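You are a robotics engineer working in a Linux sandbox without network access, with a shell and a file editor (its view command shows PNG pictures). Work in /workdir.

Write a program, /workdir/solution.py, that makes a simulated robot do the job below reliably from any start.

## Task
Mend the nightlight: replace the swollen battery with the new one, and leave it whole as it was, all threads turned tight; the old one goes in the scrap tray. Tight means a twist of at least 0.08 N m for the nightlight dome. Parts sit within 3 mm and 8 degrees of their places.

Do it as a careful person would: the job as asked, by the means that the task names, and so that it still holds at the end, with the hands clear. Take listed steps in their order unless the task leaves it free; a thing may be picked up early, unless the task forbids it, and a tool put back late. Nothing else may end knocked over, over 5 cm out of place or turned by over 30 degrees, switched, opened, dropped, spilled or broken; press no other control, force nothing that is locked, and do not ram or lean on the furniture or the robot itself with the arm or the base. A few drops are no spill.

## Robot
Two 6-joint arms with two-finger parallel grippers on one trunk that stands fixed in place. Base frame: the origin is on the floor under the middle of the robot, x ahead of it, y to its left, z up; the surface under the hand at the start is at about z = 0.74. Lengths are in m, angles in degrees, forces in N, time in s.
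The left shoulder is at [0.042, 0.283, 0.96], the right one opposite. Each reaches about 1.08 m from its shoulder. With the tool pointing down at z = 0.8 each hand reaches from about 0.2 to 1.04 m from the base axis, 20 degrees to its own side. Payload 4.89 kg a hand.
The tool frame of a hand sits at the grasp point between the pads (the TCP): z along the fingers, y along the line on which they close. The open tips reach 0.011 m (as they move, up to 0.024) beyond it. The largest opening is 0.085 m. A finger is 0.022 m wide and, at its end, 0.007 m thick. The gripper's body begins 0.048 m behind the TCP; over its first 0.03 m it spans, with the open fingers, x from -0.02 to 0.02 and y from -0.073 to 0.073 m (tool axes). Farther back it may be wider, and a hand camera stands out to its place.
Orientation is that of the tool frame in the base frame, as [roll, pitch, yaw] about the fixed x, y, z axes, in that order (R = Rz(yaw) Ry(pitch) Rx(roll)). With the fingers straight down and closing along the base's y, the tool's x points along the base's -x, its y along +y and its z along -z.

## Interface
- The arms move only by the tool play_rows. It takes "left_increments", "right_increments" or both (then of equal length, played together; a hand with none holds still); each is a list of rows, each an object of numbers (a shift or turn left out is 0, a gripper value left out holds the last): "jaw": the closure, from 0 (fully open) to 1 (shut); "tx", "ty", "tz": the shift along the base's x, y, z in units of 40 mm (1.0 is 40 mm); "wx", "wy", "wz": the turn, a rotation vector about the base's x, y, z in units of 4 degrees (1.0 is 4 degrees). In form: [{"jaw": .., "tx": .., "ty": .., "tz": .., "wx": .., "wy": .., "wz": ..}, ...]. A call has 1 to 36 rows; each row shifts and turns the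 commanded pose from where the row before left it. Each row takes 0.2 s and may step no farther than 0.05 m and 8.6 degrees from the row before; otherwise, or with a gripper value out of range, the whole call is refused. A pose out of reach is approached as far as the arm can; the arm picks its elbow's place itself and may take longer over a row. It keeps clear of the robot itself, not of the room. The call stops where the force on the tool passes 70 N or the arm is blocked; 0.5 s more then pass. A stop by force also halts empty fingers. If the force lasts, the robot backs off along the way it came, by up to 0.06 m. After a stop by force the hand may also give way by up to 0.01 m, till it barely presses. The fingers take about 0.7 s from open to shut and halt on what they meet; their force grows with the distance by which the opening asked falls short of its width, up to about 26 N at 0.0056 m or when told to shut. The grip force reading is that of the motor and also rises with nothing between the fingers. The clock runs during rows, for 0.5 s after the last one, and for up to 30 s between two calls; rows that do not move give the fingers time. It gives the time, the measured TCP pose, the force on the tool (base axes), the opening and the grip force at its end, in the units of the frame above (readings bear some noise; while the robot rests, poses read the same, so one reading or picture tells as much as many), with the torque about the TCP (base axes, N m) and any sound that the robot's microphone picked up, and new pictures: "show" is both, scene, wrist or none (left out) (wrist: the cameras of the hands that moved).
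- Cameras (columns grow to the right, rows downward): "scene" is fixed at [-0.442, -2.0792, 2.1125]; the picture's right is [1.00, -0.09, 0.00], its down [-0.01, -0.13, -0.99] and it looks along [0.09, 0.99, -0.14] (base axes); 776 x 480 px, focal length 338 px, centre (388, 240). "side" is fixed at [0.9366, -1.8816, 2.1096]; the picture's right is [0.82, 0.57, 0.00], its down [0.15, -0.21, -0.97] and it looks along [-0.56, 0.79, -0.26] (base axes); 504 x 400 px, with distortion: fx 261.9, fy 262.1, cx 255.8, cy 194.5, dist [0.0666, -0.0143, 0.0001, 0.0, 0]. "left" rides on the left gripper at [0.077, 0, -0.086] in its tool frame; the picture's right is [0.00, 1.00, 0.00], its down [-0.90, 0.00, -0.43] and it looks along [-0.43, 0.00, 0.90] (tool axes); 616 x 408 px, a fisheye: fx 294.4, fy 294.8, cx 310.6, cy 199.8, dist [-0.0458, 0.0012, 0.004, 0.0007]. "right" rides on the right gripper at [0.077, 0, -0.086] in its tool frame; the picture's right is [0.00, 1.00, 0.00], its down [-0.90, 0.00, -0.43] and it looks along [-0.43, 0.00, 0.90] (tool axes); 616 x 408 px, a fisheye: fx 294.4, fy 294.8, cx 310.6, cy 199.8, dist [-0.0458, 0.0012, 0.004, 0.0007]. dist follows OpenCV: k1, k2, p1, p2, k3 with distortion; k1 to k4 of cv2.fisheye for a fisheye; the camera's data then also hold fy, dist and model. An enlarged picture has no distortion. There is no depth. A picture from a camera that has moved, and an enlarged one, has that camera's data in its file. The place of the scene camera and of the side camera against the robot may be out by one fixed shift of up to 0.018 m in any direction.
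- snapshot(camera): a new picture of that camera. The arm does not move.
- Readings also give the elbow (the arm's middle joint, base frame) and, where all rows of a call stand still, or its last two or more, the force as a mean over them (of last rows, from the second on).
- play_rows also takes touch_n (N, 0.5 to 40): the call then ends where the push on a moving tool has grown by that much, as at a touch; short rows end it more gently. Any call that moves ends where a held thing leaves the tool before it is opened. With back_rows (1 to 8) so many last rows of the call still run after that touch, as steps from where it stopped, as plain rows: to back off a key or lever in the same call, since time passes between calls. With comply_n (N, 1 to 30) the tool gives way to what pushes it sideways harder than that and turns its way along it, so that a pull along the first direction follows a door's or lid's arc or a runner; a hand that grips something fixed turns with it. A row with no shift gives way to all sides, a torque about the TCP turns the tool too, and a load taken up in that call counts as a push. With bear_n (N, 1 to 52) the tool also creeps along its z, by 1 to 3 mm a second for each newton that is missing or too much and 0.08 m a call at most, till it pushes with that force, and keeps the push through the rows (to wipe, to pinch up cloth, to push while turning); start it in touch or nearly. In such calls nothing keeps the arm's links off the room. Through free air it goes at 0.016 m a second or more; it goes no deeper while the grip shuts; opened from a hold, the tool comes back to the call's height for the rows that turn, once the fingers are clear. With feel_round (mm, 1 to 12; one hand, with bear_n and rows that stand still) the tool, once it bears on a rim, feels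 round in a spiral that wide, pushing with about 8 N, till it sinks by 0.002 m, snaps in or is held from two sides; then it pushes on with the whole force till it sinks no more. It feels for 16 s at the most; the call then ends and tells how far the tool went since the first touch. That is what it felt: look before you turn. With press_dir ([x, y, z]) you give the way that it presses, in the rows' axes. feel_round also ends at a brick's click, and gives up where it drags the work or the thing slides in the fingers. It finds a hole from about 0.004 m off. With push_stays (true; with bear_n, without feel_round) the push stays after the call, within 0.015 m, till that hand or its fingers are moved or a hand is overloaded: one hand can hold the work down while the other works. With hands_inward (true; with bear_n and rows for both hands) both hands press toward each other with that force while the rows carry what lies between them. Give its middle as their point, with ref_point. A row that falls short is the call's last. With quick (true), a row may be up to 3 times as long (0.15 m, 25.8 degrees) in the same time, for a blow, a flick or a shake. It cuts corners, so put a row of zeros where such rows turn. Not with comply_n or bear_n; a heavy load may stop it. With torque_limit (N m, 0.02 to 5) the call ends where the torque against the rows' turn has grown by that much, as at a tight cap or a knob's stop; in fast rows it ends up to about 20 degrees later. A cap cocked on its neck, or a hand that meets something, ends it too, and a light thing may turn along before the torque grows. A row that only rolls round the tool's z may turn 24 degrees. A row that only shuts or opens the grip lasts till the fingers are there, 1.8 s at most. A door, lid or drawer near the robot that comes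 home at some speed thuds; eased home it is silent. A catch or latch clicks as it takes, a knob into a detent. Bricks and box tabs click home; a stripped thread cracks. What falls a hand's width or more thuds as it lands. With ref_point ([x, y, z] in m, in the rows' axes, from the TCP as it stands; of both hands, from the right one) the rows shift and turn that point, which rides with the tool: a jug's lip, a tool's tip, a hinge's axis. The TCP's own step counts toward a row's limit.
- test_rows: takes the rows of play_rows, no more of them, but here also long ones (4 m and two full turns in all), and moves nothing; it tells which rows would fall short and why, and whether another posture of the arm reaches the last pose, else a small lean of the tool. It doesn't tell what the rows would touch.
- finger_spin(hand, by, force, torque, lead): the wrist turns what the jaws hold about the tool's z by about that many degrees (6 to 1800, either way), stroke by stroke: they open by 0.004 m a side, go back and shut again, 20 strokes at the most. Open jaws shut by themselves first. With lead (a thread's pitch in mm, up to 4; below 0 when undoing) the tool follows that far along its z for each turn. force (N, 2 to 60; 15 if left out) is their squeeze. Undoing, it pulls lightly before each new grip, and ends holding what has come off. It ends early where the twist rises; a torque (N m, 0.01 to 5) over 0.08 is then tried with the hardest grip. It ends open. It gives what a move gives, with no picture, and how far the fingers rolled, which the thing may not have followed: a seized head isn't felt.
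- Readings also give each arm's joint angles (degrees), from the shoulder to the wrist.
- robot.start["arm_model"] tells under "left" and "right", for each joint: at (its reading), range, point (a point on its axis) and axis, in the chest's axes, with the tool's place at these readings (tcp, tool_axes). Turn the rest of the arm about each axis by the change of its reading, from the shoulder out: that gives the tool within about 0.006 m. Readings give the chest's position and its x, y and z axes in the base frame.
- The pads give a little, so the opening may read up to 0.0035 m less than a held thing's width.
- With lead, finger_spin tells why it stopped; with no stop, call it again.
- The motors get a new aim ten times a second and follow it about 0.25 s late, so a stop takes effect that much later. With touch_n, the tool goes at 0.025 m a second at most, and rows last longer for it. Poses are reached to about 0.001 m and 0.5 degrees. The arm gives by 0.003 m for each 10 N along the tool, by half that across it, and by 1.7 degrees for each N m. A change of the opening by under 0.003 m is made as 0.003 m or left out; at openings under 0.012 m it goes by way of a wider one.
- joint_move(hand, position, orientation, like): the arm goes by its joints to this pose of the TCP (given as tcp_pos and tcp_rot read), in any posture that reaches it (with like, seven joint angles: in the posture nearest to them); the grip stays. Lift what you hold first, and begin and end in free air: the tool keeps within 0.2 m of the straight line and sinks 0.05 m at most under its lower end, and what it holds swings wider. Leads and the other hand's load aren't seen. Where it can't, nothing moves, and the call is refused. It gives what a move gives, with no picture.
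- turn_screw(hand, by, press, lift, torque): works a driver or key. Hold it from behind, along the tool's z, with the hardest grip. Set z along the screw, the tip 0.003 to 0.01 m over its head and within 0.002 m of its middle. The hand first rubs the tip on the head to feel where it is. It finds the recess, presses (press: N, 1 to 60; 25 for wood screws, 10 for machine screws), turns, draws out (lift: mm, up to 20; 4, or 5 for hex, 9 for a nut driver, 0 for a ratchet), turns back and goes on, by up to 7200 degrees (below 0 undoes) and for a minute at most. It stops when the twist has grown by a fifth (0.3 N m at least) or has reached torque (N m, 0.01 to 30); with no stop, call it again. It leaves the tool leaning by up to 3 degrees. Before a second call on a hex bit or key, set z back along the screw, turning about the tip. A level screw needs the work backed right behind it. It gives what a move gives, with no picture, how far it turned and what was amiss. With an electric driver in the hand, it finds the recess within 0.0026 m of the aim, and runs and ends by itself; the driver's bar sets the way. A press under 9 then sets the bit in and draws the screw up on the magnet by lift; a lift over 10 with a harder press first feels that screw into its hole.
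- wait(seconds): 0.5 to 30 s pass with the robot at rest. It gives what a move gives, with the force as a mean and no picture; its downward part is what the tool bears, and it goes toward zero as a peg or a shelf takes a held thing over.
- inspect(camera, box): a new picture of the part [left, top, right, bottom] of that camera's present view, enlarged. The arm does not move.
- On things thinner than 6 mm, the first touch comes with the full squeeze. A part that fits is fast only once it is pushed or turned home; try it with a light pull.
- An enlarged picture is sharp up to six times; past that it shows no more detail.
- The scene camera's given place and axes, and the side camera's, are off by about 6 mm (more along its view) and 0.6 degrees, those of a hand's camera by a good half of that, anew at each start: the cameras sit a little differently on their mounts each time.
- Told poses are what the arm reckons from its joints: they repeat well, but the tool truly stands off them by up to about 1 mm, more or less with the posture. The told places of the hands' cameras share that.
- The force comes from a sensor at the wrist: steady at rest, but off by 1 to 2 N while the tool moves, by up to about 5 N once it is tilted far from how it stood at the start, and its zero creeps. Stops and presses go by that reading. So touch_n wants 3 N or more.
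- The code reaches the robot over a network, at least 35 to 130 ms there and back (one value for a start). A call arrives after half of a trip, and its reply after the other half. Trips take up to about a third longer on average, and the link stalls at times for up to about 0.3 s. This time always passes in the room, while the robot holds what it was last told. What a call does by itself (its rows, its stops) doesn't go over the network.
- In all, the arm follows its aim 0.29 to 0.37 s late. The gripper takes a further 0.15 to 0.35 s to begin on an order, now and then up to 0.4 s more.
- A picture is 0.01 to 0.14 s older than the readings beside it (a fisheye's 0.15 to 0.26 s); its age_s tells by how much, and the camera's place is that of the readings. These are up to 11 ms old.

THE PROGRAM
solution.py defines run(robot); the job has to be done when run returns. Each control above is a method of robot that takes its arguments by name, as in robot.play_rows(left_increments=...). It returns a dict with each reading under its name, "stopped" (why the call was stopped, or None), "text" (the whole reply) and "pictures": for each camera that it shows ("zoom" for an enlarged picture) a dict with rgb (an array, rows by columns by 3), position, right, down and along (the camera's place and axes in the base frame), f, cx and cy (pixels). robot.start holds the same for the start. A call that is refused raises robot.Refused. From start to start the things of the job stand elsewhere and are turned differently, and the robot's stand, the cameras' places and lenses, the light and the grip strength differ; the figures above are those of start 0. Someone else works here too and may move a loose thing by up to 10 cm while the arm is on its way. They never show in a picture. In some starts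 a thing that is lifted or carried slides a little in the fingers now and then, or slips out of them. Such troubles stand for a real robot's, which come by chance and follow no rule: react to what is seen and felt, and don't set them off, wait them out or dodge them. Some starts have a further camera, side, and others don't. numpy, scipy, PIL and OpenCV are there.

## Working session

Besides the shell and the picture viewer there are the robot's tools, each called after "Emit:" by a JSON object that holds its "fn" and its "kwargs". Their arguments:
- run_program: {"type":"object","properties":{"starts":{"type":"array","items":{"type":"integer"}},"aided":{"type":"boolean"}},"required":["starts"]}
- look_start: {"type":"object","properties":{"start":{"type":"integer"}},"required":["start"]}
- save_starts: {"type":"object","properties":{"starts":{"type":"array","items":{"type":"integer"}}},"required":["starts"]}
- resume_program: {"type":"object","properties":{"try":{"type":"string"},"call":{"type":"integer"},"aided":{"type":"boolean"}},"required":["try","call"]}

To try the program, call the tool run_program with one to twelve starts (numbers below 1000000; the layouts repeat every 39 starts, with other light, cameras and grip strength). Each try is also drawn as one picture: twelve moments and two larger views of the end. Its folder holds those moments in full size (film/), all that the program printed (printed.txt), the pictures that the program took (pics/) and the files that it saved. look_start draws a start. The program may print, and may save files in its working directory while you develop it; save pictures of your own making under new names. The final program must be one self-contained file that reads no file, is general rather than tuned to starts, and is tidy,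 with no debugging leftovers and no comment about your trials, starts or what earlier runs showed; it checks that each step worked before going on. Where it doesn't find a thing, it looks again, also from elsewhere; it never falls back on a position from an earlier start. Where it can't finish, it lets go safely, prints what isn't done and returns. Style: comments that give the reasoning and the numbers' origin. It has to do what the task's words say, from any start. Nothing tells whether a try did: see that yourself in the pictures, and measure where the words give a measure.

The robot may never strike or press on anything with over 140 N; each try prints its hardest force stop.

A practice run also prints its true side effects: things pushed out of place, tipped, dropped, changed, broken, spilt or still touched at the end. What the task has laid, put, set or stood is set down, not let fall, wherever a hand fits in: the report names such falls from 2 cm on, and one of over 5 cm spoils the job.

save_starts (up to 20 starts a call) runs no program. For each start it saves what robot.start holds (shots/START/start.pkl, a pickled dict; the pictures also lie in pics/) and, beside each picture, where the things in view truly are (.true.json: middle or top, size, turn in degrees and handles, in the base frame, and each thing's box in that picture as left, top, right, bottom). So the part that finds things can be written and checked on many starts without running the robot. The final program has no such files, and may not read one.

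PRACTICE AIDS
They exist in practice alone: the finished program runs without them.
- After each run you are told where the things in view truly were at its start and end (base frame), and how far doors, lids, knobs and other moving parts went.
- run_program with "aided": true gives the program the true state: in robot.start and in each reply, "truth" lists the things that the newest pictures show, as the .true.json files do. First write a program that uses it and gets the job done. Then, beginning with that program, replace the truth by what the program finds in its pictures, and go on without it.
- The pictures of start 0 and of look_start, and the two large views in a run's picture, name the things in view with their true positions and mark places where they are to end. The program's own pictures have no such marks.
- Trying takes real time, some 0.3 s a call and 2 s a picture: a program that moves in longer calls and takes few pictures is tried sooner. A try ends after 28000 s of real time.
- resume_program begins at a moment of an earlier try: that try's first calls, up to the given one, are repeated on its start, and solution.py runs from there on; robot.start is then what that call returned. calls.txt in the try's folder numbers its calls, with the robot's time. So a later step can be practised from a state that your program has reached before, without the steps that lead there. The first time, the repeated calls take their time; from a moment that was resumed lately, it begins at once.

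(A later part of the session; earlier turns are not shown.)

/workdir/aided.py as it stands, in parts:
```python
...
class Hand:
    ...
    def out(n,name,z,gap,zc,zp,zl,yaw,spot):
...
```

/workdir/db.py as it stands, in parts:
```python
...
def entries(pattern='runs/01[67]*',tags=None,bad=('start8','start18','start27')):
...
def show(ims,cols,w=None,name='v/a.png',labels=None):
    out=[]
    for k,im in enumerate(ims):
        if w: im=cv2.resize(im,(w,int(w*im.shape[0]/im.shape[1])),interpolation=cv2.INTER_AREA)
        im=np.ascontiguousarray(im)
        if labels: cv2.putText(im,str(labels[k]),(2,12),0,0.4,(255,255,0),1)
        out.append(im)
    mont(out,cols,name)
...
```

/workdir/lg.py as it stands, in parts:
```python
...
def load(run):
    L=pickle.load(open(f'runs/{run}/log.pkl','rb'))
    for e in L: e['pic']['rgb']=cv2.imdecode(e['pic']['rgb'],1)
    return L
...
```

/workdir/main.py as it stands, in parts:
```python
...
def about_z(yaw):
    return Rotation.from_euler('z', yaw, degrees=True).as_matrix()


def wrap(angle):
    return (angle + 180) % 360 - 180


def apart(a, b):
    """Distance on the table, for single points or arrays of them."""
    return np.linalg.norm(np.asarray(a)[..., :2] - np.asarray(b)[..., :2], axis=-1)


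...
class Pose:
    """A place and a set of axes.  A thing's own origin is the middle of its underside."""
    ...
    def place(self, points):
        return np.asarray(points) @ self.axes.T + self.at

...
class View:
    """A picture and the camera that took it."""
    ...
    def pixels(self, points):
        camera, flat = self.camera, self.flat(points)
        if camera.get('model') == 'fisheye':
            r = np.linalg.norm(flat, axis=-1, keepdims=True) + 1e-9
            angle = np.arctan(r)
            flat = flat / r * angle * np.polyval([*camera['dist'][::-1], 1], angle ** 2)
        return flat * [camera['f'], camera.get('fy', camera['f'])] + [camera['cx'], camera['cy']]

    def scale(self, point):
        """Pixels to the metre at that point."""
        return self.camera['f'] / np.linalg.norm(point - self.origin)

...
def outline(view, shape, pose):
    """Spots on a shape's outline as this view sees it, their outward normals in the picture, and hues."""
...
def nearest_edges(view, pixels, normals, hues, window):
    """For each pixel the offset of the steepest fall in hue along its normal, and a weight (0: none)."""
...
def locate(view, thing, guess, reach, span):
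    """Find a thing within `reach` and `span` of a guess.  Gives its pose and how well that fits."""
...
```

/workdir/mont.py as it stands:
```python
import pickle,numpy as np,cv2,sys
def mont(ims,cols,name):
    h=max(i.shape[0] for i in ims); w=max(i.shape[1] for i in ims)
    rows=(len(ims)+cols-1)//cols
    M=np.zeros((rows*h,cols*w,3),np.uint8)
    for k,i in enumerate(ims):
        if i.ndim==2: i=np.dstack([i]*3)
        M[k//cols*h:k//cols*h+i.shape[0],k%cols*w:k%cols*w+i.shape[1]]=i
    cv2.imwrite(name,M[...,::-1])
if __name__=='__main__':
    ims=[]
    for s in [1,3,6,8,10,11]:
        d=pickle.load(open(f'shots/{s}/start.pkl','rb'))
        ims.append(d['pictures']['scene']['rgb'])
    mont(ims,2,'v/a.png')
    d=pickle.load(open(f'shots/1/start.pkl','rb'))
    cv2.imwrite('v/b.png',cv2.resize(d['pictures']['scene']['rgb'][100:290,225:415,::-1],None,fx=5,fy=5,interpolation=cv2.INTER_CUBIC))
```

```bash
cd /workdir && sed -n 520,1100p main.py
```

```text
        if at is None:
            return View(self.robot.snapshot(camera=self.name)['pictures'][self.name], error)
        # The camera rides on the tool, so its place and axes in the first picture hold for aiming the box.
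        first = View(self.robot.start['pictures'][self.name], 0)
        then = Pose(self.robot.start[self.name + '_tcp_pos'],
                    Rotation.from_euler('xyz', self.robot.start[self.name + '_tcp_rot'], degrees=True).as_matrix())
        point = (then @ self.pose.inverse()).place(at)
        size = np.array(first.rgb.shape[1::-1])
        half = int(np.clip(radius * first.scale(point), 60, size.min() / 2))
        u, v = np.clip(first.pixels(point), half, size - half).astype(int).tolist()
        reply = self.robot.inspect(camera=self.name, box=[u - half, v - half, u + half, v + half])
        return View(reply['pictures']['zoom'], error)

    def calibrate(self):
        """The camera sits some millimetres off its told place.  The open pads, whose place is known, seem
        displaced by just that much the other way."""
        side = 1 if self.name == 'left' else -1
        self.set_gap(FULL_GAP)
        for at in ([0.62, side * 0.33, 1.0], [0.66, side * 0.25, 0.97], [0.58, side * 0.4, 0.97]):
            self.go(at, 0, 0, settle=True)      # with the table as a light background
            view = self.look(self.pose.at, 0.06)
            seen = scan(view, PADS, self.pose, 0.013, 0.0013, rises=np.arange(-12, 13) * 0.0013)
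            seen, fit = refine(view, PADS, seen, seen, (0.01, 0.01, 0.01, 0, 0, 0))
            if fit > 0.75:
                self.mount_error = (self.pose.at - seen.at) @ self.pose.axes
                return
        raise GiveUp(f'the {self.name} camera does not show the fingers clearly')


# ------------------------------------------------------------------------------------------- the job

class Job:
    def __init__(self, robot):
        self.left, self.right = Hand(robot, 'left'), Hand(robot, 'right')
        self.base = self.home = self.work = self.tray = None    # poses of the lamp and the scrap tray
        self.places = {}        # where each part was last seen or left, by name
        self.spots = {}         # where the parts are parked
        self.holding = False    # whether the left hand has the block

    # --- finding

    def seat_of(self, part):
        return self.base.raised(part.seat)

    def on_lamp(self, pose):
        return apart(pose.at, self.base.at) < BASE.radius and pose.at[2] > TABLE + 0.03

    def sight(self, hand, thing, guess, reach=0.03, span=None):
        """One enlarged picture of the place where a thing should be.  Its pose, or None."""
        view = hand.look(guess.place([0, 0, thing.top / 2]), np.hypot(thing.radius, thing.top / 3) + 0.025)
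        pose, fit = locate(view, thing, guess, reach, thing.span if span is None else span)
        return pose if fit >= thing.fit else None

    def search(self, hand, thing, near):
        """Places where a lost thing may be, from high above and from several sides."""
        axis = SWING_AXIS[hand.name]
        side = 1 if hand is self.left else -1
        for back, aside, z, yaw in ((0.03, 0, 1.0, 0), (0.05, 0.1, 1.0, -60 * side), (0.15, 0.05, 1.08, 0)):
            way = near.at[:2] + [-back, side * aside] - axis
            self.travel(hand, [*(axis + way * min(1, 0.8 / np.linalg.norm(way))), z], yaw, 0)
            view = hand.look()
            tries = [locate(view, thing, Pose([*near.at[:2], TABLE + TRAY_FLOOR / 2], yaw=near.yaw), 0.24, thing.span)]
            if isinstance(thing, Part):
                tries.append(locate(view, thing, self.seat_of(thing).raised(0.003), 0.03, thing.span))
            pose, fit = max(tries, key=lambda t: t[1])
            if fit >= thing.fit:
                yield pose

    def find(self, hand, thing, guess, viewpoint):
        """A thing's pose as seen from close by, from the hand pose that `viewpoint` gives for it."""
        leads = self.search(hand, thing, guess)
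        for _ in range(8):
            self.travel(hand, *viewpoint(guess))
            pose = self.sight(hand, thing, guess)
            if pose and apart(pose.at, guess.at) < 0.012 and abs(wrap(pose.yaw - guess.yaw)) < 20:
                return pose
            guess = pose or next(leads, None)   # it stands elsewhere: look again from over there
            if guess is None:
                break
        raise GiveUp(f'the {thing.name} is not to be found')

    # --- getting about

    def tall_things(self, hand):
        """(pose, height of its top) of the lamp as far as it is built up, and of the parked dome."""
        tall, lamp_top = [], TABLE + BASE.top
        for part in (DOME, LENS, BOARD):
            pose = self.places[part.name]
            if part is not hand.part and self.on_lamp(pose):
                lamp_top = max(lamp_top, pose.at[2] + part.top)
            elif part is DOME and part is not hand.part:
                tall.append((pose, pose.at[2] + part.top))
        return tall + [(self.base, lamp_top)]

    def heights(self, hand, points):
        """The least height of the TCP over these points.  What hangs lowest, the part or the fingertips,
        passes 10 mm over the parked parts and 14 mm over tall things that come within the hand's width."""
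        floor = np.full(len(points), TABLE + LENS.top + 0.01)
        for pose, top in self.tall_things(hand):
            floor[(apart(points, pose.at) < BASE.radius + 0.078) & (floor < top + 0.014)] = top + 0.014
        return floor + (hand.held.at[2] if hand.part else 0.024)

    def travel(self, hand, at, yaw, tilt=0):
        """Up, across and down to a pose, and come to rest there."""
        yaw = hand.wrist_yaw(yaw, np.array(at))[0]
        level = max(self.heights(hand, np.linspace(hand.aim.at, at, 40)).max(), min(hand.aim.at[2], at[2]))
        if apart(hand.aim.at, at) > 0.012:
            if hand.aim.at[2] < level - 0.002:
                hand.go_to_height(level)
            if at[2] < level - 0.002 or hand.aim.at[2] > level + 0.002:
                hand.go([*at[:2], max(level, at[2])], yaw, tilt)
        hand.go(at, yaw, tilt, settle=True)

    def carry(self, hand, target):
        """Bring the held part over `target`, as low as the way allows, so that a slip does no harm."""
        at, yaw, tilt = self.hand_pose(hand, target)
        way = np.linspace(hand.aim.at, at, 60)
        way[:, 2] = self.heights(hand, way)
        hand.go_to_height(way[0, 2], step=0.015)
        for k in np.flatnonzero(np.diff(way[:, 2])):    # climb before each tall thing, sink after it
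            corner = k + (way[k + 1, 2] < way[k, 2])
            hand.go([*way[corner, :2], way[k, 2]])
            hand.go([*way[corner, :2], way[k + 1, 2]])
        hand.go(way[-1], yaw, tilt, settle=True)

    def hand_pose(self, hand, target):
        """Place, yaw and tilt of the hand that put the held part at `target`."""
        yaw, tilt = yaw_and_tilt(target.axes @ hand.held.axes.T)
        return target.at - tool_axes(yaw, tilt) @ hand.held.at, hand.wrist_yaw(yaw, target.at)[0], tilt

    def stand_by(self, hand):
        """Well up and to its own side, out of the other arm's way."""
        self.travel(hand, [0.64, 0.36 if hand is self.left else -0.42, 1.02], 0)

    # --- the left hand's hold on the lamp

    def hold_lamp(self, thing):
        hand = self.left
        for _ in range(4):
            hand.set_gap(0.075)
            self.move_lamp_to(self.find(hand, thing, self.base, lambda p: (p.place([-0.12, 0, 0.16]), p.yaw, 25)))
            hold = self.base.place(HOLD_AT)
            hand.go(hold - 0.04 * tool_axes(self.base.yaw, HOLD_TILT)[:, 2], self.base.yaw, HOLD_TILT)
            if hand.feel(hold, force=6) and hand.shut_on(BLOCK_WIDTH):
                self.holding = True
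                return
            self.let_go_of_lamp()
        raise GiveUp('the left hand gets no hold on the lamp')

    def let_go_of_lamp(self):
        hand = self.left
        hand.set_gap(0.075)
        self.holding = False
        hand.go(hand.aim.at - 0.07 * hand.aim.axes[:, 2])
        hand.go_to_height(TABLE + 0.16, tilt=25)

    def move_lamp_to(self, pose):
        """Note the lamp's new pose; what is built on it goes along."""
        pose = Pose([*pose.at[:2], TABLE], yaw=pose.yaw)
        for name, place in self.places.items():
            if self.on_lamp(place):
                self.places[name] = pose @ self.base.inverse() @ place
        self.base = pose

    def slide_lamp(self, pose):
        self.left.go(pose.place(HOLD_AT), pose.yaw, step=0.008)
        self.move_lamp_to(pose)
        self.check_hold()

    def check_hold(self):
        self.left.play([{}])
        if abs(self.left.gap - BLOCK_WIDTH) > 0.003:
            raise GiveUp('the lamp has left the left hand')

    # --- handling parts

    def grip_pose(self, hand, part, pose):
        """Place, yaw and tilt of the hand for gripping a part that stands at `pose`."""
        crowd = [] if self.on_lamp(pose) else [tall.at for tall, _ in self.tall_things(hand)]
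        if self.holding and crowd:
            crowd += [self.base.place([-back, 0, 0]) for back in (0.1, 0.16, 0.22)]     # the left hand

        def merit(turn):
            # The camera and the two fingers' links want 0.1 from the middle of anything tall.
            rim = Pose(pose.at, yaw=pose.yaw + turn).place([(-0.077, 0, 0), (0, 0.04, 0), (0, -0.04, 0)])
            room = min([0.1] + [apart(rim, at).min() for at in crowd])
            return hand.wrist_yaw(pose.yaw + turn, pose.at)[1] < 165, round(room, 2)

        yaw = hand.wrist_yaw(pose.yaw + max(part.turns, key=merit), pose.at)[0]
        # The hand follows a lean about the fingers' axis; a lean across it the fingers right themselves.
        tilt = -np.degrees(np.arcsin(pose.axes[:, 2] @ about_z(yaw)[:, 0]))
        return pose.place([0, 0, part.grip]), yaw, tilt

    def find_part(self, hand, part):
        def viewpoint(pose):
            at, yaw, _ = self.grip_pose(hand, part, pose)
            return at + HOVER * UP, yaw

        hand.set_gap(part.opening)
        self.places[part.name] = self.find(hand, part, self.places[part.name], viewpoint)
        return self.places[part.name]

    def take(self, hand, part):
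        """Find a part, grip it and draw it free."""
        for _ in range(5):
            pose = self.find_part(hand, part)
            at, yaw, tilt = self.grip_pose(hand, part, pose)
            hand.go(at - HOVER * tool_axes(yaw, tilt)[:, 2], yaw, tilt, settle=True)
            # It may have been moved since the picture: then the fingers touch it early or shut on nothing.
            arrived = hand.feel(at) or np.linalg.norm(hand.pose.at - at) < 0.003
            if arrived and hand.shut_on(part.width):
                if part is DOME and self.on_lamp(pose):
                    self.unscrew(hand, pose)
                    return
                hand.part, hand.held = part, hand.pose.inverse() @ self.between_fingers(hand, pose)
                # The catches let go at 4 N (board) and 8 N (battery); nothing is pulled much harder.
                if not hand.feel_to_height(hand.aim.at[2] + 0.016, force=20, step=0.003):
                    raise GiveUp(f'the {part.name} does not come free')
                return
            hand.set_gap(part.opening)
            hand.go_to_height(at[2] + HOVER)
        raise GiveUp(f'the fingers get no grip on the {part.name}')

    @staticmethod
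    def between_fingers(hand, pose):
        """Where a part stands once the fingers have shut on it: midway between them and square to them."""
        across = hand.pose.axes[:, 1]
        roll = np.cross(pose.axes[:, 2], -hand.pose.axes[:, 2]) @ hand.pose.axes[:, 0]
        return pose.nudged(np.r_[(hand.pose.at - pose.at) @ across * across, np.degrees(roll) * hand.pose.axes[:, 0]])

    def unscrew(self, hand, pose):
        """Undo the gripped dome until a light pull lifts it."""
        yaw, loose = hand.yaw, self.seat_of(DOME).at[2] + PITCH + DOME.grip
        free = pose.at[2] > self.seat_of(DOME).at[2] + 0.75 * PITCH
        for _ in range(4):
            if not free and 'still held' not in hand.spin(-720):
                hand.set_gap(DOME.opening)
                hand.feel_to_height(loose)
                if not hand.shut_on(DOME.width):
                    break
            hand.part = DOME
            hand.held = hand.pose.inverse() @ Pose(hand.pose.at - DOME.grip * UP, yaw=hand.yaw)
            if hand.feel_to_height(loose + 0.025, force=8, step=0.003):
                hand.go(yaw=yaw)
                return
            hand.part, free = None, False
        raise GiveUp('the dome does not come off')

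    def set_down(self, hand, target):
        part = hand.part
        self.carry(hand, target)
        z = self.hand_pose(hand, target)[0][2]
        # The part may have slid down in the fingers, so all the way is felt for, the last of it slowly.
        if hand.feel_to_height(z + 0.01) and hand.feel_to_height(z - 0.006, force=3, step=0.002):
            raise GiveUp(f'there is nothing under the {part.name}')
        if hand.pose.at[2] > z + 0.012:
            raise GiveUp(f'the place for the {part.name} is not clear')
        hand.release(part.opening)
        self.places[part.name] = target
        hand.go_to_height(z + HOVER)

    def lower_into_lamp(self, hand, target):
        """Set the held part into its seat, measuring first how it now lies in the fingers."""
        part = hand.part
        for _ in range(3):
            self.carry(hand, target)
            seen = self.sight(hand, part, hand.pose @ hand.held, reach=0.012, span=min(part.span, 24))
            if seen:
                hand.held = hand.pose.inverse() @ seen
            at, yaw, tilt = self.hand_pose(hand, target)
            hand.go([*at[:2], hand.aim.at[2]], yaw, tilt, step=0.01, settle=True)
            # A part that misses comes to rest on the pins, the spindle or the cradle's rim, 6 to 9 mm high.
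            if hand.feel_to_height(at[2] + 0.013):
                hand.feel_to_height(at[2] - 0.003, force=3, step=0.002)
            if 0.003 < hand.pose.at[2] - at[2] < 0.012:
                hand.bear(8, feel_round=4)
            if -0.0025 < hand.pose.at[2] - at[2] <= 0.003:
                return
        raise GiveUp(f'the {part.name} does not go into its place')

    def snap_in(self, hand, target):
        """Push the held part home.  If no click is heard, the fingers may have slid: press it from above."""
        part = hand.part
        hand.bear(SNAP_FORCE)
        hand.release(part.opening)
        if not hand.snapped:
            gap, height = PRESS[part.name]
            hand.go_to_height(target.at[2] + height + 0.012)
            hand.set_gap(gap)
            hand.feel_to_height(target.at[2] + height - 0.004, step=0.002)
            hand.bear(SNAP_FORCE + 7)

    def is_seated(self, hand, part):
        """Look at a part that has just been fitted."""
        seat = self.seat_of(part)
        self.places[part.name] = seat
        hand.set_gap(part.opening)
        hand.go_to_height(seat.at[2] + part.grip + HOVER)
        pose = self.find_part(hand, part)
        yaw_off = abs(wrap(pose.yaw - seat.yaw)) if part.span > 15 else 0
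        # The task allows 3 mm and 8 degrees; a part that rides on something is 4 mm high or more.
        return apart(pose.at, seat.at) < 0.003 and abs(pose.at[2] - seat.at[2]) < 0.0025 and max(pose.lean, yaw_off) < 6

    def with_retries(self, hand, part, attempt):
        """Repeat `attempt` until it tells of success, picking the part up anew wherever it has fallen."""
        for _ in range(5):
            try:
                if attempt():
                    return
            except Dropped:
                under = (hand.pose @ hand.held)
                over_lamp = apart(under.at, self.base.at) < 0.02
                self.places[part.name] = Pose([*under.at[:2], self.seat_of(part).at[2] + 0.003 if over_lamp else TABLE],
                                              yaw=under.yaw)
        raise GiveUp(f'the {part.name} would not stay in the fingers or in its place')

    # --- the steps

    def survey(self):
        views = []
        for hand, y in ((self.left, 0.22), (self.right, -0.22)):
            hand.calibrate()
        for shift in (0, 0.1, -0.1):
            for hand, y in ((self.left, 0.22), (self.right, -0.22)):
                hand.go([0.68 - abs(shift) / 2, y + np.sign(y) * max(shift * np.sign(y), 0) + (shift if shift * y < 0 else 0) * 0.6, 1.14], 0, 6, settle=True)
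                views.append(hand.look())
            found = []
            # The mat's things lie within reach of the hands: the spares to the left, the scrap to the right.
            for thing, y, z in ((LAMP, 0.04, TABLE), (NEW, 0.28, TABLE + TRAY_FLOOR), (TRAY, -0.28, TABLE)):
                tries = [locate(view, thing, Pose([0.78, y, z]), 0.27, thing.span) for view in views[-2:]]
                found.append(max(tries, key=lambda t: t[1] - 9 * (abs(t[0].at[2] - z) > 0.01)))
            if all(fit >= thing.fit for (_, fit), thing in zip(found, (LAMP, NEW, TRAY))):
                break
        else:
            raise GiveUp('the lamp, the new battery and the scrap tray are not all to be seen')
        lamp, new, tray = (pose for pose, _ in found)
        self.base, self.tray = Pose([*lamp.at[:2], TABLE], yaw=lamp.yaw), Pose([*tray.at[:2], TABLE], yaw=tray.yaw)
        self.places = {part.name: self.seat_of(part) for part in (DOME, LENS, BOARD, OLD)}
        self.places[NEW.name] = Pose([*new.at[:2], TABLE + TRAY_FLOOR], yaw=new.yaw)
        floor = Floor(views, self.base)
        self.work = floor.work_place(self.base)
        self.spots = floor.parking(self.work, self.tray)

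    def fetch_lamp(self):
        self.stand_by(self.right)
        self.hold_lamp(LAMP)
        self.home = self.base
        self.slide_lamp(self.work)

    def park(self, part):
        def attempt():
            self.take(self.right, part)
            self.set_down(self.right, self.spots[part.name])
            return True

        self.with_retries(self.right, part, attempt)
        self.check_hold()

    def scrap_old_battery(self):
        hand = self.right

        def attempt():
            self.take(hand, OLD)
            yaw = (hand.pose @ hand.held).yaw
            self.carry(hand, Pose(self.tray.at, yaw=yaw))
            self.tray = self.find(hand, TRAY, self.tray, lambda p: (p.at + 0.1 * UP - 0.0 * UP, hand.yaw))
            self.set_down(hand, Pose([*self.tray.at[:2], TABLE + TRAY_FLOOR], yaw=yaw))
            pose = self.find_part(hand, OLD)
            self.tray = self.sight(hand, TRAY, self.tray) or self.tray
            return apart(pose.at, self.tray.at) < 0.025     # so it lies within the rim all round

        self.with_retries(hand, OLD, attempt)
        self.stand_by(hand)

    def fit_new_battery(self):
        hand = self.left
        self.let_go_of_lamp()

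        def viewpoint(base):    # 5 cm past the lamp, so that the battery doesn't hide it
            at, yaw, _ = self.hand_pose(hand, base.raised(BASE.top + 0.02))
            return at + 0.05 * about_z(yaw)[:, 0], yaw

        def attempt():
            self.take(hand, NEW)
            self.carry(hand, self.seat_of(NEW))
            self.move_lamp_to(self.find(hand, BASE, self.base, viewpoint))
            hand.snapped = False
            self.lower_into_lamp(hand, self.seat_of(NEW))
            self.snap_in(hand, self.seat_of(NEW))
            hand.set_gap(NEW.opening)
            hand.go_to_height(self.seat_of(NEW).at[2] + NEW.grip + HOVER, settle=True)
            self.move_lamp_to(self.sight(hand, BASE, self.base) or self.base)   # the loose lamp gives a little
            return self.is_seated(hand, NEW)

        self.with_retries(hand, NEW, attempt)
        self.hold_lamp(BASE)
        self.slide_lamp(self.work)

    def measure_lamp(self):
        """The lamp's pose by the right camera, whose errors then cancel against those of the parts it holds."""
        self.right.set_gap(FULL_GAP)
        self.move_lamp_to(self.find(self.right, BASE, self.base, lambda p: (p.at + (BASE.top + 0.06) * UP, p.yaw)))

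    def fit_board(self):
        hand = self.right

        def attempt():
            self.take(hand, BOARD)
            hand.snapped = False
            self.lower_into_lamp(hand, self.seat_of(BOARD))
            self.snap_in(hand, self.seat_of(BOARD))
            return self.is_seated(hand, BOARD)

        self.measure_lamp()
        self.with_retries(hand, BOARD, attempt)
        self.move_lamp_to(self.places[BOARD.name])  # its spindle is what the lens has to meet

    def fit_lens(self):
        hand = self.right

        def attempt():
            self.take(hand, LENS)
            self.lower_into_lamp(hand, self.seat_of(LENS))
            hand.release(LENS.opening)
            return self.is_seated(hand, LENS)

        self.with_retries(hand, LENS, attempt)

    def fit_dome(self):
        hand = self.right

        def attempt():
            self.take(hand, DOME)
            self.lower_into_lamp(hand, self.seat_of(DOME).raised(PITCH))
            self.check_hold()
            hand.part = None
            # A dome that is cocked also stops the wrist, but then it stands high.
            tight = 'rose to the torque' in hand.spin(720, torque=TIGHT)
            return self.is_seated(hand, DOME) and tight

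        self.with_retries(hand, DOME, attempt)
        self.stand_by(hand)

    def return_lamp(self):
        self.slide_lamp(self.home)
        self.let_go_of_lamp()
        pose = self.find(self.left, LAMP, self.home, lambda p: (p.place([-0.12, 0, 0.16]), p.yaw, 25))
        self.stand_by(self.left)
        if apart(pose.at, self.home.at) > 0.03:
            raise GiveUp('the lamp does not stand where it stood')

    def let_go_safely(self):
        """Set down what is held, over its own spot if that can be reached, and lift both hands clear."""
        for hand in (self.right, self.left):
            try:
                if hand is self.left and self.holding:
                    self.let_go_of_lamp()
                elif hand.part:
                    self.set_down(hand, self.spots.get(hand.part.name, self.places[hand.part.name]))
            except (GiveUp, Dropped, hand.robot.Refused):
                pass
            try:
                if hand.part:
                    hand.feel_to_height(TABLE + hand.part.grip)
                hand.release(min(hand.gap + 0.02, FULL_GAP))
                hand.go_to_height(max(hand.aim.at[2], TABLE + LAMP.top + 0.05))
            except (GiveUp, Dropped, hand.robot.Refused):
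                hand.release(FULL_GAP)


def run(robot):
    job = Job(robot)
    steps = [('find the things', job.survey),
             ('take hold of the lamp', job.fetch_lamp),
             ('take off the dome', lambda: job.park(DOME)),
             ('take off the lens', lambda: job.park(LENS)),
             ('take off the light board', lambda: job.park(BOARD)),
             ('lay the swollen battery in the scrap tray', job.scrap_old_battery),
             ('put in the new battery', job.fit_new_battery),
             ('put back the light board', job.fit_board),
             ('put back the lens', job.fit_lens),
             ('screw the dome on tight', job.fit_dome),
             ('slide the lamp back', job.return_lamp)]
    for done, (_, step) in enumerate(steps):
        try:
            step()
        except (GiveUp, robot.Refused) as trouble:
            job.let_go_safely()
            print(f'Stopped: {trouble}. Not done: ' + '; '.join(name for name, _ in steps[done:]) + '.')
            return
    print('The nightlight is mended.')
```

```bash
cd /workdir && cat db.py && ls . runs shots | head -150 && ls shots/0 shots/0/pics && cat lg.py
```

```text
import pickle,glob,cv2,numpy as np
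from mont import mont
def entries(pattern='runs/01[67]*',tags=None,bad=('start8','start18','start27')):
    for run in sorted(glob.glob(pattern)):
        try: L=pickle.load(open(run+'/log.pkl','rb'))
        except FileNotFoundError: continue
        for i,e in enumerate(L):
            if run.endswith(bad) and '017' in run and i>9: break
            if tags is None or e['tag'] in tags:
                e['pic']['rgb']=cv2.imdecode(e['pic']['rgb'],1); e['run']=run[5:]; e['i']=i
                yield e
def show(ims,cols,w=None,name='v/a.png',labels=None):
    out=[]
    for k,im in enumerate(ims):
        if w: im=cv2.resize(im,(w,int(w*im.shape[0]/im.shape[1])),interpolation=cv2.INTER_AREA)
        im=np.ascontiguousarray(im)
        if labels: cv2.putText(im,str(labels[k]),(2,12),0,0.4,(255,255,0),1)
        out.append(im)
    mont(out,cols,name)
def prepared(tags,pattern='runs/01[67]*'):
    import vis,os
    C=pickle.load(open('cal.pkl','rb')) if os.path.exists('cal.pkl') else {}
    for e in entries(pattern,tags=list(tags)+['fingers']):
        k=(e['run'],e['hand'])
        if e['tag']=='fingers':
            if k not in C:
                C[k]=vis.calibrate(e)[0]; pickle.dump(C,open('cal.pkl','wb'))
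            if 'fingers' not in tags: continue
        if k not in C: C[k]=np.zeros(3)
        e['view']=vis.View(e['pic'],e['axes']@C[k]); yield e
def true(e,name):
    import vis
    t=e['truth'][name]; c=np.array(t['centre'],float); lam=t['yaw']+90
    if name=='nightlight base': c[:2]+=vis.about_z(lam)[:2,0]*0.011
    return c,lam
.:
aided.py
cal.pkl
d1.txt
d2.txt
db.py
e1.py
ev.py
fitdims.py
kin.py
lg.py
lib0.py
main.py
mm.py
mont.py
mv.py
ortho.py
pics
runs
shapes.py
shots
solution.py
start0
t1.py
t2.py
t3.py
t4.py
t5.py
t6.py
t7.py
tab.py
v
vis.py

runs:
002_start1
004_start0
005_start0
006_start0
007_start0
008_start0
009_start0
010_start0
011_start0
012_start0
013_start0
014_start0
015_start0
016_start21
016_start36
017_start1
017_start12
017_start15
017_start17
017_start18
017_start19
017_start22
017_start27
017_start3
017_start33
017_start7
017_start8

shots:
0
1
10
11
12
13
14
15
16
17
18
19
2
20
21
22
23
24
25
26
27
28
29
3
30
31
32
33
34
35
36
37
38
4
5
6
7
8
9
shots/0:
pics
start.pkl

shots/0/pics:
000_left.json
000_left.png
000_left.true.json
000_right.json
000_right.png
000_right.true.json
000_scene.json
000_scene.png
000_scene.true.json
000_side.json
000_side.png
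000_side.true.json
import pickle,cv2,numpy as np,sys
from mont import mont
def load(run):
    L=pickle.load(open(f'runs/{run}/log.pkl','rb'))
    for e in L: e['pic']['rgb']=cv2.imdecode(e['pic']['rgb'],1)
    return L
if __name__=='__main__':
    L=load(sys.argv[1]); a,b=int(sys.argv[2]),int(sys.argv[3]); w=int(sys.argv[4]) if len(sys.argv)>4 else 308
    ims=[]
    for i,e in list(enumerate(L))[a:b]:
        im=e['pic']['rgb']; im=cv2.resize(im,(w,int(w*im.shape[0]/im.shape[1])),interpolation=cv2.INTER_AREA)
        cv2.putText(im,f"{i} {e['tag']} {e['hand'][0]}",(2,14),0,0.5,(255,255,0),1); ims.append(im)
    mont(ims,1540//w,'v/a.png'); print(len(L))
```

```bash
cd /workdir && cat aided.py | head -330; cat vis.py | sed -n 1,400p | grep -n "def " 
```

```text
import numpy as np, cv2, pickle
from scipy.spatial.transform import Rotation
TABLE=0.74
SHOULDER={'left':np.array([0.06,0.42]),'right':np.array([0.06,-0.42])}
def turn(yaw):
    c,s=np.cos(np.radians(yaw)),np.sin(np.radians(yaw)); return np.array([[c,-s],[s,c]])
def wrap(a,p=360): return (a+p/2)%p-p/2
def tool_axes(yaw,tilt=0):
    return Rotation.from_euler('ZY',[yaw,-tilt],degrees=True).as_matrix()@np.diag([-1.,1,-1])
def tip_reach(gap): return np.sqrt(0.0571**2-(gap/2-0.005)**2)-0.032
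LOG=[]; TRUTH={}
class Hand:
    def __init__(s,robot,name):
        s.robot,s.name=robot,name; s.take(robot.start); s.yaw=0; s.tilt=0; s.p=s.pos.copy(); s.R=s.axes.copy()
    def take(s,o):
        n=s.name; s.pos=np.array(o[n+'_tcp_pos']); s.axes=Rotation.from_euler('xyz',o[n+'_tcp_rot'],degrees=True).as_matrix()
        s.gap=o[n+'_finger_gap']; s.force=np.array(o[n+'_wrist_force']); s.torque=np.array(o[n+'_torque']); s.joints=o[n+'_joint angles']
        s.heard=o.get('heard') or ''; s.stopped=o['stopped']; s.t=o['t']
        ex=[l for l in o['text'].split('\n') if not l.startswith(('t:','left_','right_','chest','head ')) and 'joints allow' not in l and 'changed by as much' not in l]
        if ex: print('      ',n,o['t'],ex)
        return o
    def resync(s):
        s.p=s.pos.copy(); s.R=s.axes.copy()
        x=s.axes[:,1]; yaw=np.degrees(np.arctan2(-x[0],x[1]))
        near=(s.joints[0]-s.joints[6])*(1 if s.name=='right' else -1)
        s.yaw=near+wrap(yaw-near)
    def play(s,rows,**k):
        return s.take(s.robot.play_rows(**{s.name+'_increments':rows},**k))
    def go(s,xy=None,z=None,yaw=None,tilt=None,gap=None,step=0.03,touch=None,rest=0,about=None):
        p=s.p.copy()
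        if xy is not None: p[:2]=xy[:2]
        if z is not None: p[2]=z
        yaw=s.yaw if yaw is None else yaw; tilt=s.tilt if tilt is None else tilt
        n=int(np.ceil(max(np.linalg.norm(p-s.p)/step,np.hypot(yaw-s.yaw,tilt-s.tilt)/min(7,step*400),1)))
        rows=[];R=s.R
        for i in range(1,n+1):
            R2=tool_axes(s.yaw+(yaw-s.yaw)*i/n,s.tilt+(tilt-s.tilt)*i/n)
            w=Rotation.from_matrix(R2@R.T).as_rotvec(degrees=True); R=R2
            rows.append(dict(zip(('tx','ty','tz','wx','wy','wz'),map(float,np.r_[(p-s.p)/n/0.04,w/4]))))
        if gap is not None: rows[0]['jaw']=float(np.clip(1-gap/0.0853,0,1))
        rows+=[{}]*rest
        k={} if touch is None else {'touch_n':touch}
        p0=s.p
        for i in range(0,len(rows),36):
            s.play(rows[i:i+36],**k)
            if s.stopped: break
        s.yaw,s.tilt=yaw,tilt
        if s.stopped:
            d=p-p0
            if 'lies on the row' in s.stopped and d@d>0: s.p=p0+d*((s.pos-p0)@d/(d@d)); s.R=R
            else: s.resync()
            return False
        s.R=R; s.p=p+0.3*(s.pos-p)*(rest>0 and np.linalg.norm(s.force)<3)
        if np.linalg.norm(s.pos-p)>0.003: print('   SHORT',s.name,p,s.pos)
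        return True
    def grip(s,gap=0):
        s.play([{'jaw':float(np.clip(1-gap/0.0853,0,1))}])
        if gap>0 and np.linalg.norm(s.pos-s.p)>0.0006: print('   resync',np.round((s.pos-s.p)*1000,1)); s.p=s.pos.copy()
        return s.gap
    def bear(s,f,**k):
        s.play([{}]*4,bear_n=f,**k); heard=s.heard; print('   bear',s.pos,s.force)
        for k in range(3):
            if s.force[2]<3: break
            s.play([{'tz':float(s.force[2]*0.0005/0.04/2)}]*2); print('   relax',s.pos,s.force)
        s.p=s.pos.copy(); return heard
    def look(s,tag,P=None,half=110):
        if P is None: o=s.robot.snapshot(camera=s.name); pic=o['pictures'][s.name]
        else:
            q=s.axes.T@(np.array(P)-s.pos)-[0.077,0,-0.086]
            x,y,z=q[1],q@[-0.903,0,-0.43],q@[-0.43,0,0.903]; r=np.hypot(x,y)+1e-9; th=np.arctan2(r,z); d=294.4*th*(1-0.0458*th*th)/r
            u=int(np.clip(310.6+x*d,half,616-half)); v=int(np.clip(199.8+y*d,half,408-half))
            o=s.robot.inspect(camera=s.name,box=[u-half,v-half,u+half,v+half]); pic=o['pictures']['zoom']
        tr={t['name']:t for t in o.get('truth',[])}; TRUTH.update(tr)
        LOG.append(dict(tag=tag,hand=s.name,pic={**pic,'rgb':cv2.imencode('.png',pic['rgb'])[1]},pos=s.pos.copy(),axes=s.axes.copy(),gap=s.gap,truth=dict(TRUTH),t=s.t))
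def tr(n):
    t=TRUTH[n]; return np.array(t['centre'][:2]),t['yaw']+90
def rep(h,n,tag):
    t=TRUTH[n]; print(f"{tag}: {n} rel {np.round(h.axes.T@(np.array(t['centre'])-h.pos)*1000,1)} at {t['centre']} dyaw {wrap(t['yaw']+90-h.yaw):.0f} tilt {t['tilt']} gap {h.gap} t {h.t}")
def seg(P,a,b):
    d=b-a; t=np.clip((P-a)@d/max(d@d,1e-9),0,1); return np.linalg.norm(P-a-t[...,None]*d,axis=-1)
def run(robot):
    try: job(robot)
    finally: pickle.dump(LOG,open('log.pkl','wb'))
def job(robot):
    TRUTH.update({t['name']:t for t in robot.start['truth']})
    L,R=Hand(robot,'left'),Hand(robot,'right')
    L.go([0.68,0.22],1.14,0,6,rest=2); R.go([0.68,-0.22],1.14,0,6,rest=2)
    L.look('survey'); R.look('survey')
    R.go([0.76,-0.40],1.0,0,0,rest=2); R.look('fingers',[0.76,-0.40,1.0],150)
    bat,beta=tr('new battery'); scrap,_=tr('scrap tray')
    edge=0.57 if scrap[0]<0.845 else 0.62 if scrap[0]<0.89 else 0.67
    L.go(bat+[-0.02,0],0.93,0,0,rest=2); L.look('fingers',L.pos,150)
    def hold(first):
        c,lam=tr('nightlight dome' if first else 'nightlight base')
        if not first: c=c+turn(lam)@[0.011,0]
        else:
            L.go(c+[-0.12,0.02],0.95,0,15,rest=2); L.look('lamp',[*c,0.82],130); c,lam=tr('nightlight dome')
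        for k in range(3):
            L.go(c+turn(lam)@[-0.12,0],0.90,lam,25,rest=2,gap=0.075); L.look('lamp' if first else 'base',[*c,0.81],150)
            c0=c; c,lam=tr('nightlight base'); c=c+turn(lam)@[0.011,0]
            if np.linalg.norm(c-c0)<0.01: break
        L.go(c+turn(lam)@[-0.072-0.023,0],0.767+0.033,lam,35,rest=2); L.look('pregrasp',[*(c+turn(lam)@[-0.06,0]),0.77],150)
        L.go(c+turn(lam)@[-0.072,0],0.767,touch=5); L.grip(); print('hold',L.gap,L.force,L.torque)
        return c,lam
    def let_go():
        L.grip(0.07); L.go(L.p[:2]+turn(L.yaw)@[-0.04,0],0.83); L.go(L.p[:2]+[-0.01,0],0.92,tilt=20)
    home,lam0=hold(True)
    G=np.stack(np.meshgrid(np.arange(edge+0.09,0.95,0.005),np.arange(-0.25,0.25,0.005)),-1).reshape(-1,2); G=np.vstack([home,G])
    ok=(np.linalg.norm(G-SHOULDER['right'],axis=1)<0.85)&(np.linalg.norm(G-SHOULDER['left'],axis=1)<0.875)
    W=G[ok][np.argmin(np.linalg.norm(G[ok]-home,axis=1))]; lam=np.clip(lam0,-45,20)
    print('drag',home,lam0,'->',W,lam)
    L.go(W+turn(lam)@[-0.072,0],yaw=lam,step=0.008,rest=2); print('dragged',L.force,L.torque,L.gap); L.look('holder')
    rep(L,'nightlight base','dragged')
    R.go([0.68,-0.30],1.10,0,3,rest=2); R.look('park')
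    gate=W+turn(lam)@[0,-0.15]
    G=np.stack(np.meshgrid(np.arange(edge,0.95,0.01),np.arange(-0.55,0,0.01)),-1).reshape(-1,2)
    spots={}; obs=[(scrap,0.082)]
    for n,r in (('dome',0.056),('board',0.046),('lens',0.05)):
        ok=(G[:,0]>edge+r+0.015)&(np.linalg.norm(G-SHOULDER['right'],axis=1)<0.85)&(seg(G,W,W+turn(lam)@[-0.35,0])>0.17)
        for o,ro in obs: ok&=np.linalg.norm(G-o,axis=1)>r+ro+0.015
        if n=='dome': ok&=(seg(G,gate,scrap)>0.16)&(np.linalg.norm(G-gate,axis=1)>0.28)&(G[:,0]<edge+0.2)
        else: ok&=np.linalg.norm(G-spots['dome'],axis=1)>0.17
        spots[n]=G[ok][np.argmin(np.linalg.norm(G[ok]-gate,axis=1))]; obs.append((spots[n],r))
    print(spots)
    # dome
    R.go(gate,0.97,lam,0,gap=0.06); R.go(W,0.95,rest=2); R.look('knob',[*W,0.86],120); c,_=tr('nightlight dome')
    R.go(c,0.93); R.go(z=0.9055,touch=4); R.grip(); print('knob',R.gap,R.force)
    o=R.take(robot.finger_spin(hand='right',by=-720,force=25,lead=-4)); R.resync(); rolled=o['fingers rolled']; print('spun',R.pos,R.yaw)
    L.look('holder')
    R.go(z=0.94,step=0.006); R.go(z=1.002,step=0.015); R.go(gate,yaw=lam,rest=2); R.look('dome_held',R.pos+[0,0,-0.04],130); rep(R,'nightlight dome','gate')
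    R.go(z=0.89); R.go(spots['dome'],rest=2); R.look('dome_held',R.pos+[0,0,-0.04],130);rep(R,'nightlight dome','spot')
    R.go(z=0.87); R.go(z=0.855,touch=3,step=0.002); print('down',R.pos); R.grip(0.06); R.go(z=0.91,rest=2); R.look('dome_parked',[*spots['dome'],0.82],120)
    R.go(gate,0.92)
    def out(n,name,z,gap,zc,zp,zl,yaw,spot):
        R.go(gate,zl,yaw,gap=gap); R.go(W,zl,rest=2); R.look(n+'_on',[*W,zc],110); c,l=tr(name); 
        R.go(c,z+0.012,yaw=yaw+wrap(l-lam)*(n!='lens'),step=0.015); R.go(z=z,touch=4); R.grip(); print(n,'grip',R.gap,R.force)
        fs=[]
        for k in range(4):
            R.go(z=z+0.004*(k+1),step=0.002); fs.append((R.pos[2],R.force[2]))
        print('pull',fs)
        R.go(z=z+0.04,rest=2); R.look(n+'_held',R.pos+[0,0,-0.015],120); rep(R,name,'lifted'); print(TRUTH['nightlight base'])
        R.go(gate); R.go(z=zp+0.045); R.go(spot,rest=2); R.look(n+'_held',R.pos+[0,0,-0.015],120); rep(R,name,'spot')
        R.go(z=zp+0.008); R.go(z=zp-0.006,touch=3,step=0.002); print('down',R.pos); R.grip(gap); R.go(z=zp+0.055,rest=2); R.look(n+'_parked',[*spot,0.75],110)
    out('lens','prism lens',0.8562,0.075,0.84,0.761,0.905,lam,spots['lens'])
    out('board','light board',0.844,0.044,0.82,0.768,0.885,lam,spots['board'])
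    out('old','swollen battery',0.8205,0.054,0.80,0.771,0.87,lam+90,tr('scrap tray')[0])
    R.go(z=0.92,yaw=lam)
    let_go()
    bat,beta=tr('new battery')
    L.go(bat,0.92,beta-90,0,gap=0.054)
    for k in range(3):
        L.go(bat,0.82,beta-90,rest=2); L.look('new_parked',[*bat,0.755],100); b0=bat; bat,beta=tr('new battery')
        if np.linalg.norm(b0-bat)<0.01: break
    L.go(bat,0.79,beta-90); L.go(z=0.7715,touch=4); L.grip(); L.go(z=0.81,rest=2); L.look('new_held',L.pos+[0,0,-0.015],120); rep(L,'new battery','lifted')
    L.go(z=0.875); L.go(W+turn(lam)@[0,-0.03],yaw=lam-90,rest=2); L.look('cradle',[*W,0.80],130)
    c,l=tr('nightlight base'); c=c+turn(l)@[0.011,0]
    L.go(c,0.865,l-90,rest=2); L.look('new_held',L.pos+[0,0,-0.03],130); rep(L,'new battery','over')
    b,beta=tr('new battery'); L.go(c+L.pos[:2]-b,0.835,step=0.01); L.go(z=0.816,touch=3,step=0.002); print('battery touch',L.pos)
    if L.pos[2]>0.8235: L.bear(8,feel_round=4); print('felt',L.pos)
    print('bear',L.bear(24),L.pos,L.force)
    L.grip(0.054); L.go(z=0.87,rest=2); L.look('new_on',[*W,0.80],110); rep(L,'new battery','in')
    L.go(W+[-0.05,0.05],0.92,lam); W,lam=hold(False)
    def back(n,name,z,gap,zc,zp,zl,hi):
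        for k in range(3):
            c,l=tr(name); R.go(c,zp+0.055,lam,gap=gap,rest=2); R.look(n+'_parked',[*c,zp-0.015],110); c0=c; c,l=tr(name)
            if np.linalg.norm(c-c0)<0.01: break
        R.go(c,zp+0.012,l if n=='board' else lam,step=0.015); R.go(z=zp,touch=4); R.grip(); R.go(z=zp+0.04,rest=2); R.look(n+'_held',R.pos+[0,0,-0.02],130); rep(R,name,'lifted')
        R.go(gate); R.go(z=zl); R.go(W,yaw=lam,rest=2); R.look(n+'_held',R.pos+[0,0,-0.025],130); rep(R,name,'over')
        c,l=tr('nightlight base'); c=c+turn(l)@[0.011,0]; b,_=tr(name)
        R.go(c+R.pos[:2]-b,z+0.014,step=0.01); R.go(z=z-0.004,touch=3,step=0.002); print(n,'touch',R.pos,R.force)
        if R.pos[2]>z+hi: R.bear(8,feel_round=4); print('felt',R.pos)
    R.go(gate,0.92); R.go(W,0.885,lam,rest=2); R.look('new_on',[*W,0.80],110); R.go(gate)
    back('board','light board',0.844,0.044,0.82,0.768,0.885,0.003); print('bear',R.bear(24),R.pos,R.force)
    R.grip(0.044); R.go(z=0.885,rest=2); R.look('board_on',[*W,0.82],110); rep(R,'light board','in'); R.go(gate)
    back('lens','prism lens',0.8562,0.075,0.84,0.7612,0.885,0.003)
    R.grip(0.075); R.go(z=0.905,rest=2); R.look('lens_on',[*W,0.84],110); rep(R,'prism lens','in'); R.go(gate,0.92); R.go(spots['dome'],gap=0.06)
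    back('dome','nightlight dome',0.9095,0.06,0.86,0.8635,1.002,0.003)
    L.look('holder')
    o=R.take(robot.finger_spin(hand='right',by=720,force=25,lead=4,torque=0.2)); R.resync(); print('spun',R.pos,R.yaw)
    L.look('holder')
    R.go(z=0.96,gap=0.06); R.go(yaw=lam,rest=2); R.look('knob',[*W,0.86],120); rep(R,'nightlight dome','end'); R.go([0.68,-0.25],1.05,0)
    L.go(home+turn(lam0)@[-0.072,0],yaw=lam0,step=0.008,rest=2); let_go(); L.go([0.68,0.22],1.1,0,6,rest=2); L.look('survey')
5:def about_z(yaw): return Rotation.from_euler('z',yaw,degrees=True).as_matrix()
6:def wrap(a,p=360): return (a+p/2)%p-p/2
8:    def __init__(s,at,axes=None,yaw=0):
10:    def place(s,P): return np.asarray(P)@s.axes.T+s.at
11:    def nudged(s,d): return Pose(s.at+d[:3],Rotation.from_rotvec(d[3:],degrees=True).as_matrix()@s.axes)
13:    def yaw(s): return np.degrees(np.arctan2(s.axes[1,0]-s.axes[0,1],s.axes[0,0]+s.axes[1,1]))
15:    def lean(s): return np.degrees(np.arccos(np.clip(s.axes[2,2],-1,1)))
18:    def __init__(s,pic,shift=0,balance=1):
22:    def flat(s,P):
25:    def pixels(s,P):
31:    def colours(s,uv):
35:def ring(r,z,x=0,y=0,n=48):
37:def lathe(*profile,x=0,y=0): return np.vstack([ring(r,z,x,y) for r,z in profile])
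38:def block(xs,ys,zs): return np.array([(x,y,z) for x in xs for y in ys for z in zs],float)
39:def outline(view,shape,pose):
50:def normals(view,pose,spots,along):
54:def contrast(inner,outer,hues):
57:def scan(view,shape,pose,reach,turns=(0,),grain=0.0015,rises=(0,),full=0.3):
70:def refine(view,shape,pose,spread,prior=None,windows=(0.002,0.0015,0.001,0.0007,0.0007),least=0.08,debug=None):
93:def draw(view,dbg,gamma=0.7,k=1):
99:def pad(side,tip=0.011,back=-0.0263,half=0.011,r=0.005,gap=0.0853,thick=0.0064):
102:def calibrate(e,PADS=None,dbg=None):
```

```bash
cd /workdir && cat > o1.py <<'EOF'
import time,pickle,numpy as np,cv2,sys
import main as M, db
C=pickle.load(open('cal.pkl','rb'))
def view(e): return M.View(e['pic'], e['axes']@C.get((e['run'],e['hand']),np.zeros(3)))
def tru(e,name):
    t=e['truth'].get(name)
    if t is None: return None
    c=np.array(t['centre'],float); lam=t['yaw']+90
    if name=='nightlight base': c[:2]+=M.about_z(lam)[:2,0]*0.011
    return c,lam
if __name__=='__main__':
  for e in db.entries(tags=['survey']):
    if e['i']>1: continue
    v=view(e); out=[]
    for thing,name,y,z in ((M.LAMP,'nightlight base',0.04,M.TABLE),(M.NEW,'new battery',0.28,M.TABLE+0.004),(M.TRAY,'scrap tray',-0.28,M.TABLE)):
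        t=time.process_time()
        p,f=M.locate(v,thing,M.Pose([0.78,y,z]),0.27,thing.span)
        c,l=tru(e,name)
        out.append(f"{thing.name[:5]} fit {f:.2f} d {M.apart(p.at,c)*1000:5.1f} z {(p.at[2]-z)*1000:5.1f} yaw {M.wrap(p.yaw-l):5.0f} t {time.process_time()-t:.1f}")
    print(e['run'],e['hand'][0],' | '.join(out))
EOF
python3 o1.py
```

```text
016_start21 l night fit 0.73 d   2.7 z   5.4 yaw    -2 t 3.5 | new b fit 0.94 d   3.7 z  -1.7 yaw    -0 t 2.3 | scrap fit 1.00 d  10.7 z  -6.9 yaw     0 t 0.9
016_start21 r night fit 0.76 d   4.2 z   5.1 yaw     3 t 3.3 | new b fit 0.72 d   2.5 z  -1.2 yaw    -3 t 2.3 | scrap fit 0.97 d   1.7 z  -6.6 yaw     0 t 1.0
016_start36 l night fit 0.77 d   1.8 z   4.7 yaw    -3 t 3.3 | new b fit 0.96 d   1.9 z  -1.0 yaw    -1 t 2.3 | scrap fit 0.97 d   4.9 z  -8.0 yaw     0 t 1.0
016_start36 r night fit 0.77 d   1.0 z   6.5 yaw     1 t 3.3 | new b fit 0.72 d   0.5 z  -0.9 yaw    -4 t 2.4 | scrap fit 1.00 d   2.2 z  -5.2 yaw    -0 t 1.0
017_start1 l night fit 0.71 d   2.6 z   7.4 yaw     1 t 3.3 | new b fit 0.94 d   4.1 z  -0.5 yaw     0 t 2.4 | scrap fit 0.98 d  16.0 z  -6.9 yaw     1 t 1.0
017_start1 r night fit 0.75 d   1.7 z   4.6 yaw    -0 t 3.3 | new b fit 0.70 d   5.3 z  -1.2 yaw    -2 t 2.2 | scrap fit 1.00 d   2.1 z  -4.6 yaw    -0 t 0.9
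017_start12 l night fit 0.83 d   5.5 z   5.3 yaw    -3 t 3.4 | new b fit 1.00 d   1.6 z   0.6 yaw     0 t 2.3 | scrap fit 0.99 d  12.4 z  -6.0 yaw    -0 t 0.9
017_start12 r night fit 0.69 d   3.1 z   3.8 yaw     1 t 3.2 | new b fit 0.74 d   5.5 z  -1.0 yaw    -1 t 2.3 | scrap fit 0.98 d   6.3 z  -5.5 yaw     0 t 0.9
017_start15 l night fit 0.74 d   2.8 z   5.3 yaw    -1 t 3.4 | new b fit 0.90 d   1.7 z  -1.6 yaw    -0 t 2.2 | scrap fit 1.00 d  14.8 z  -8.6 yaw     1 t 0.9
017_start15 r night fit 0.74 d   2.2 z   8.5 yaw     2 t 3.3 | new b fit 0.77 d   4.2 z  -0.8 yaw     1 t 2.3 | scrap fit 0.99 d   2.5 z  -5.8 yaw     0 t 1.0Traceback (most recent call last):
  File "/workdir/o1.py", line 18, in <module>
    c,l=tru(e,name)
    ^^^
TypeError: cannot unpack non-iterable NoneType object
```

```bash
cd /workdir && cat > o2.py <<'EOF'
import time,pickle,numpy as np,cv2,sys
import main as M, db
from o1 import view,tru
def draw(v,shape,pose,k=1):
    im=np.uint8(np.clip(v.camera['rgb'],0,255)).copy()
    if k!=1: im=cv2.resize(im,None,fx=k,fy=k,interpolation=cv2.INTER_CUBIC)
    spots,n,h=M.outline(v,shape,pose); px=v.pixels(pose.place(spots))
    win=max(2,0.0007*v.scale(pose.at))
    off,w=M.nearest_edges(v,px,n,h,win)
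    for p,o,ww in zip(px,off,w):
        cv2.circle(im,tuple(np.int32((p+0.5)*k-0.5)),1,(0,255,0) if ww>0 and abs(o)<max(1,0.0005*v.scale(pose.at)) else (255,0,255),-1)
    return im
if __name__=='__main__':
  ims=[]
  for e in db.entries(tags=['old_parked']):
    v=view(e); c,l=tru(e,'scrap tray')
    if not ims: print(e['truth']['scrap tray'],e['truth']['swollen battery'])
    p,f=M.locate(v,M.TRAY,M.Pose([*c[:2],M.TABLE],yaw=l),0.03,90)
    c2,l2=tru(e,'swollen battery')
    p2,f2=M.locate(v,M.OLD,M.Pose([*c2[:2],M.TABLE+0.004],yaw=l2),0.03,180)
    print(e['run'],np.round((p.at-c)*1000,1),round(M.wrap(p.yaw-l),1),round(f,2),'|',np.round((p2.at-c2)*1000,1),round(M.wrap(p2.yaw-l2),1),round(p2.lean,1),round(f2,2))
    a=draw(v,M.TRAY_SHAPE,p); b=draw(v,M.OLD_SHAPE,p2); ims+= [np.maximum(a,b)]
  db.show(ims[:6],3,500)
EOF
python3 o2.py
```

```text
{'name': 'scrap tray', 'centre': [0.912, -0.314, 0.746], 'size': [0.12, 0.11, 0.013], 'yaw': -89.0, 'tilt': 0, 'foot_top_z': [0.74, 0.753]} {'name': 'swollen battery', 'centre': [0.912, -0.314, 0.753], 'size': [0.05, 0.034, 0.018], 'yaw': -90.0, 'tilt': 0, 'foot_top_z': [0.744, 0.762]}
016_start21 [-1.4  0.7 -7.1] 0.4 0.62 | [ -0.5  -0.9 -11. ] 0.2 5.1 0.56
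016_start36 [-1.4  0.4 -7.2] -0.4 0.73 | [ -0.8  -0.5 -11.4] 0.2 4.7 0.57
017_start1 [-1.   0.3 -7.2] 0.0 0.62 | [ -1.4   0.2 -11.4] -0.2 4.7 0.62
017_start12 [ 0.   0.7 -7. ] 0.2 0.72 | [  0.3   0.2 -10.9] 0.1 4.8 0.57
017_start15 [-0.3  0.8 -7.2] 0.3 0.74 | [  0.2   0.9 -11. ] -0.1 4.7 0.53
017_start17 [ 0.6 -0.  -6. ] -0.5 0.71 | [  0.  -1. -10.] -0.0 4.9 0.56
017_start19 [-0.5 -0.  -7.6] 0.0 0.78 | [ -0.4  -0.6 -11.5] -0.0 4.7 0.62
017_start22 [-0.2 -0.2 -6.8] 0.3 0.71 | [  0.   -0.9 -10.3] -0.0 5.0 0.56
017_start3 [ 0.2  0.5 -7.1] -0.4 0.77 | [ -0.   -0.  -10.9] -0.1 5.2 0.57
017_start33 [ 0.2 -0.1 -7. ] -0.4 0.71 | [  0.   -0.2 -11.2] -0.1 5.0 0.61
017_start7 [ 1.3 -0.1 -7.2] -0.2 0.79 | [  1.1  -0.6 -11.3] -0.3 4.8 0.62
```

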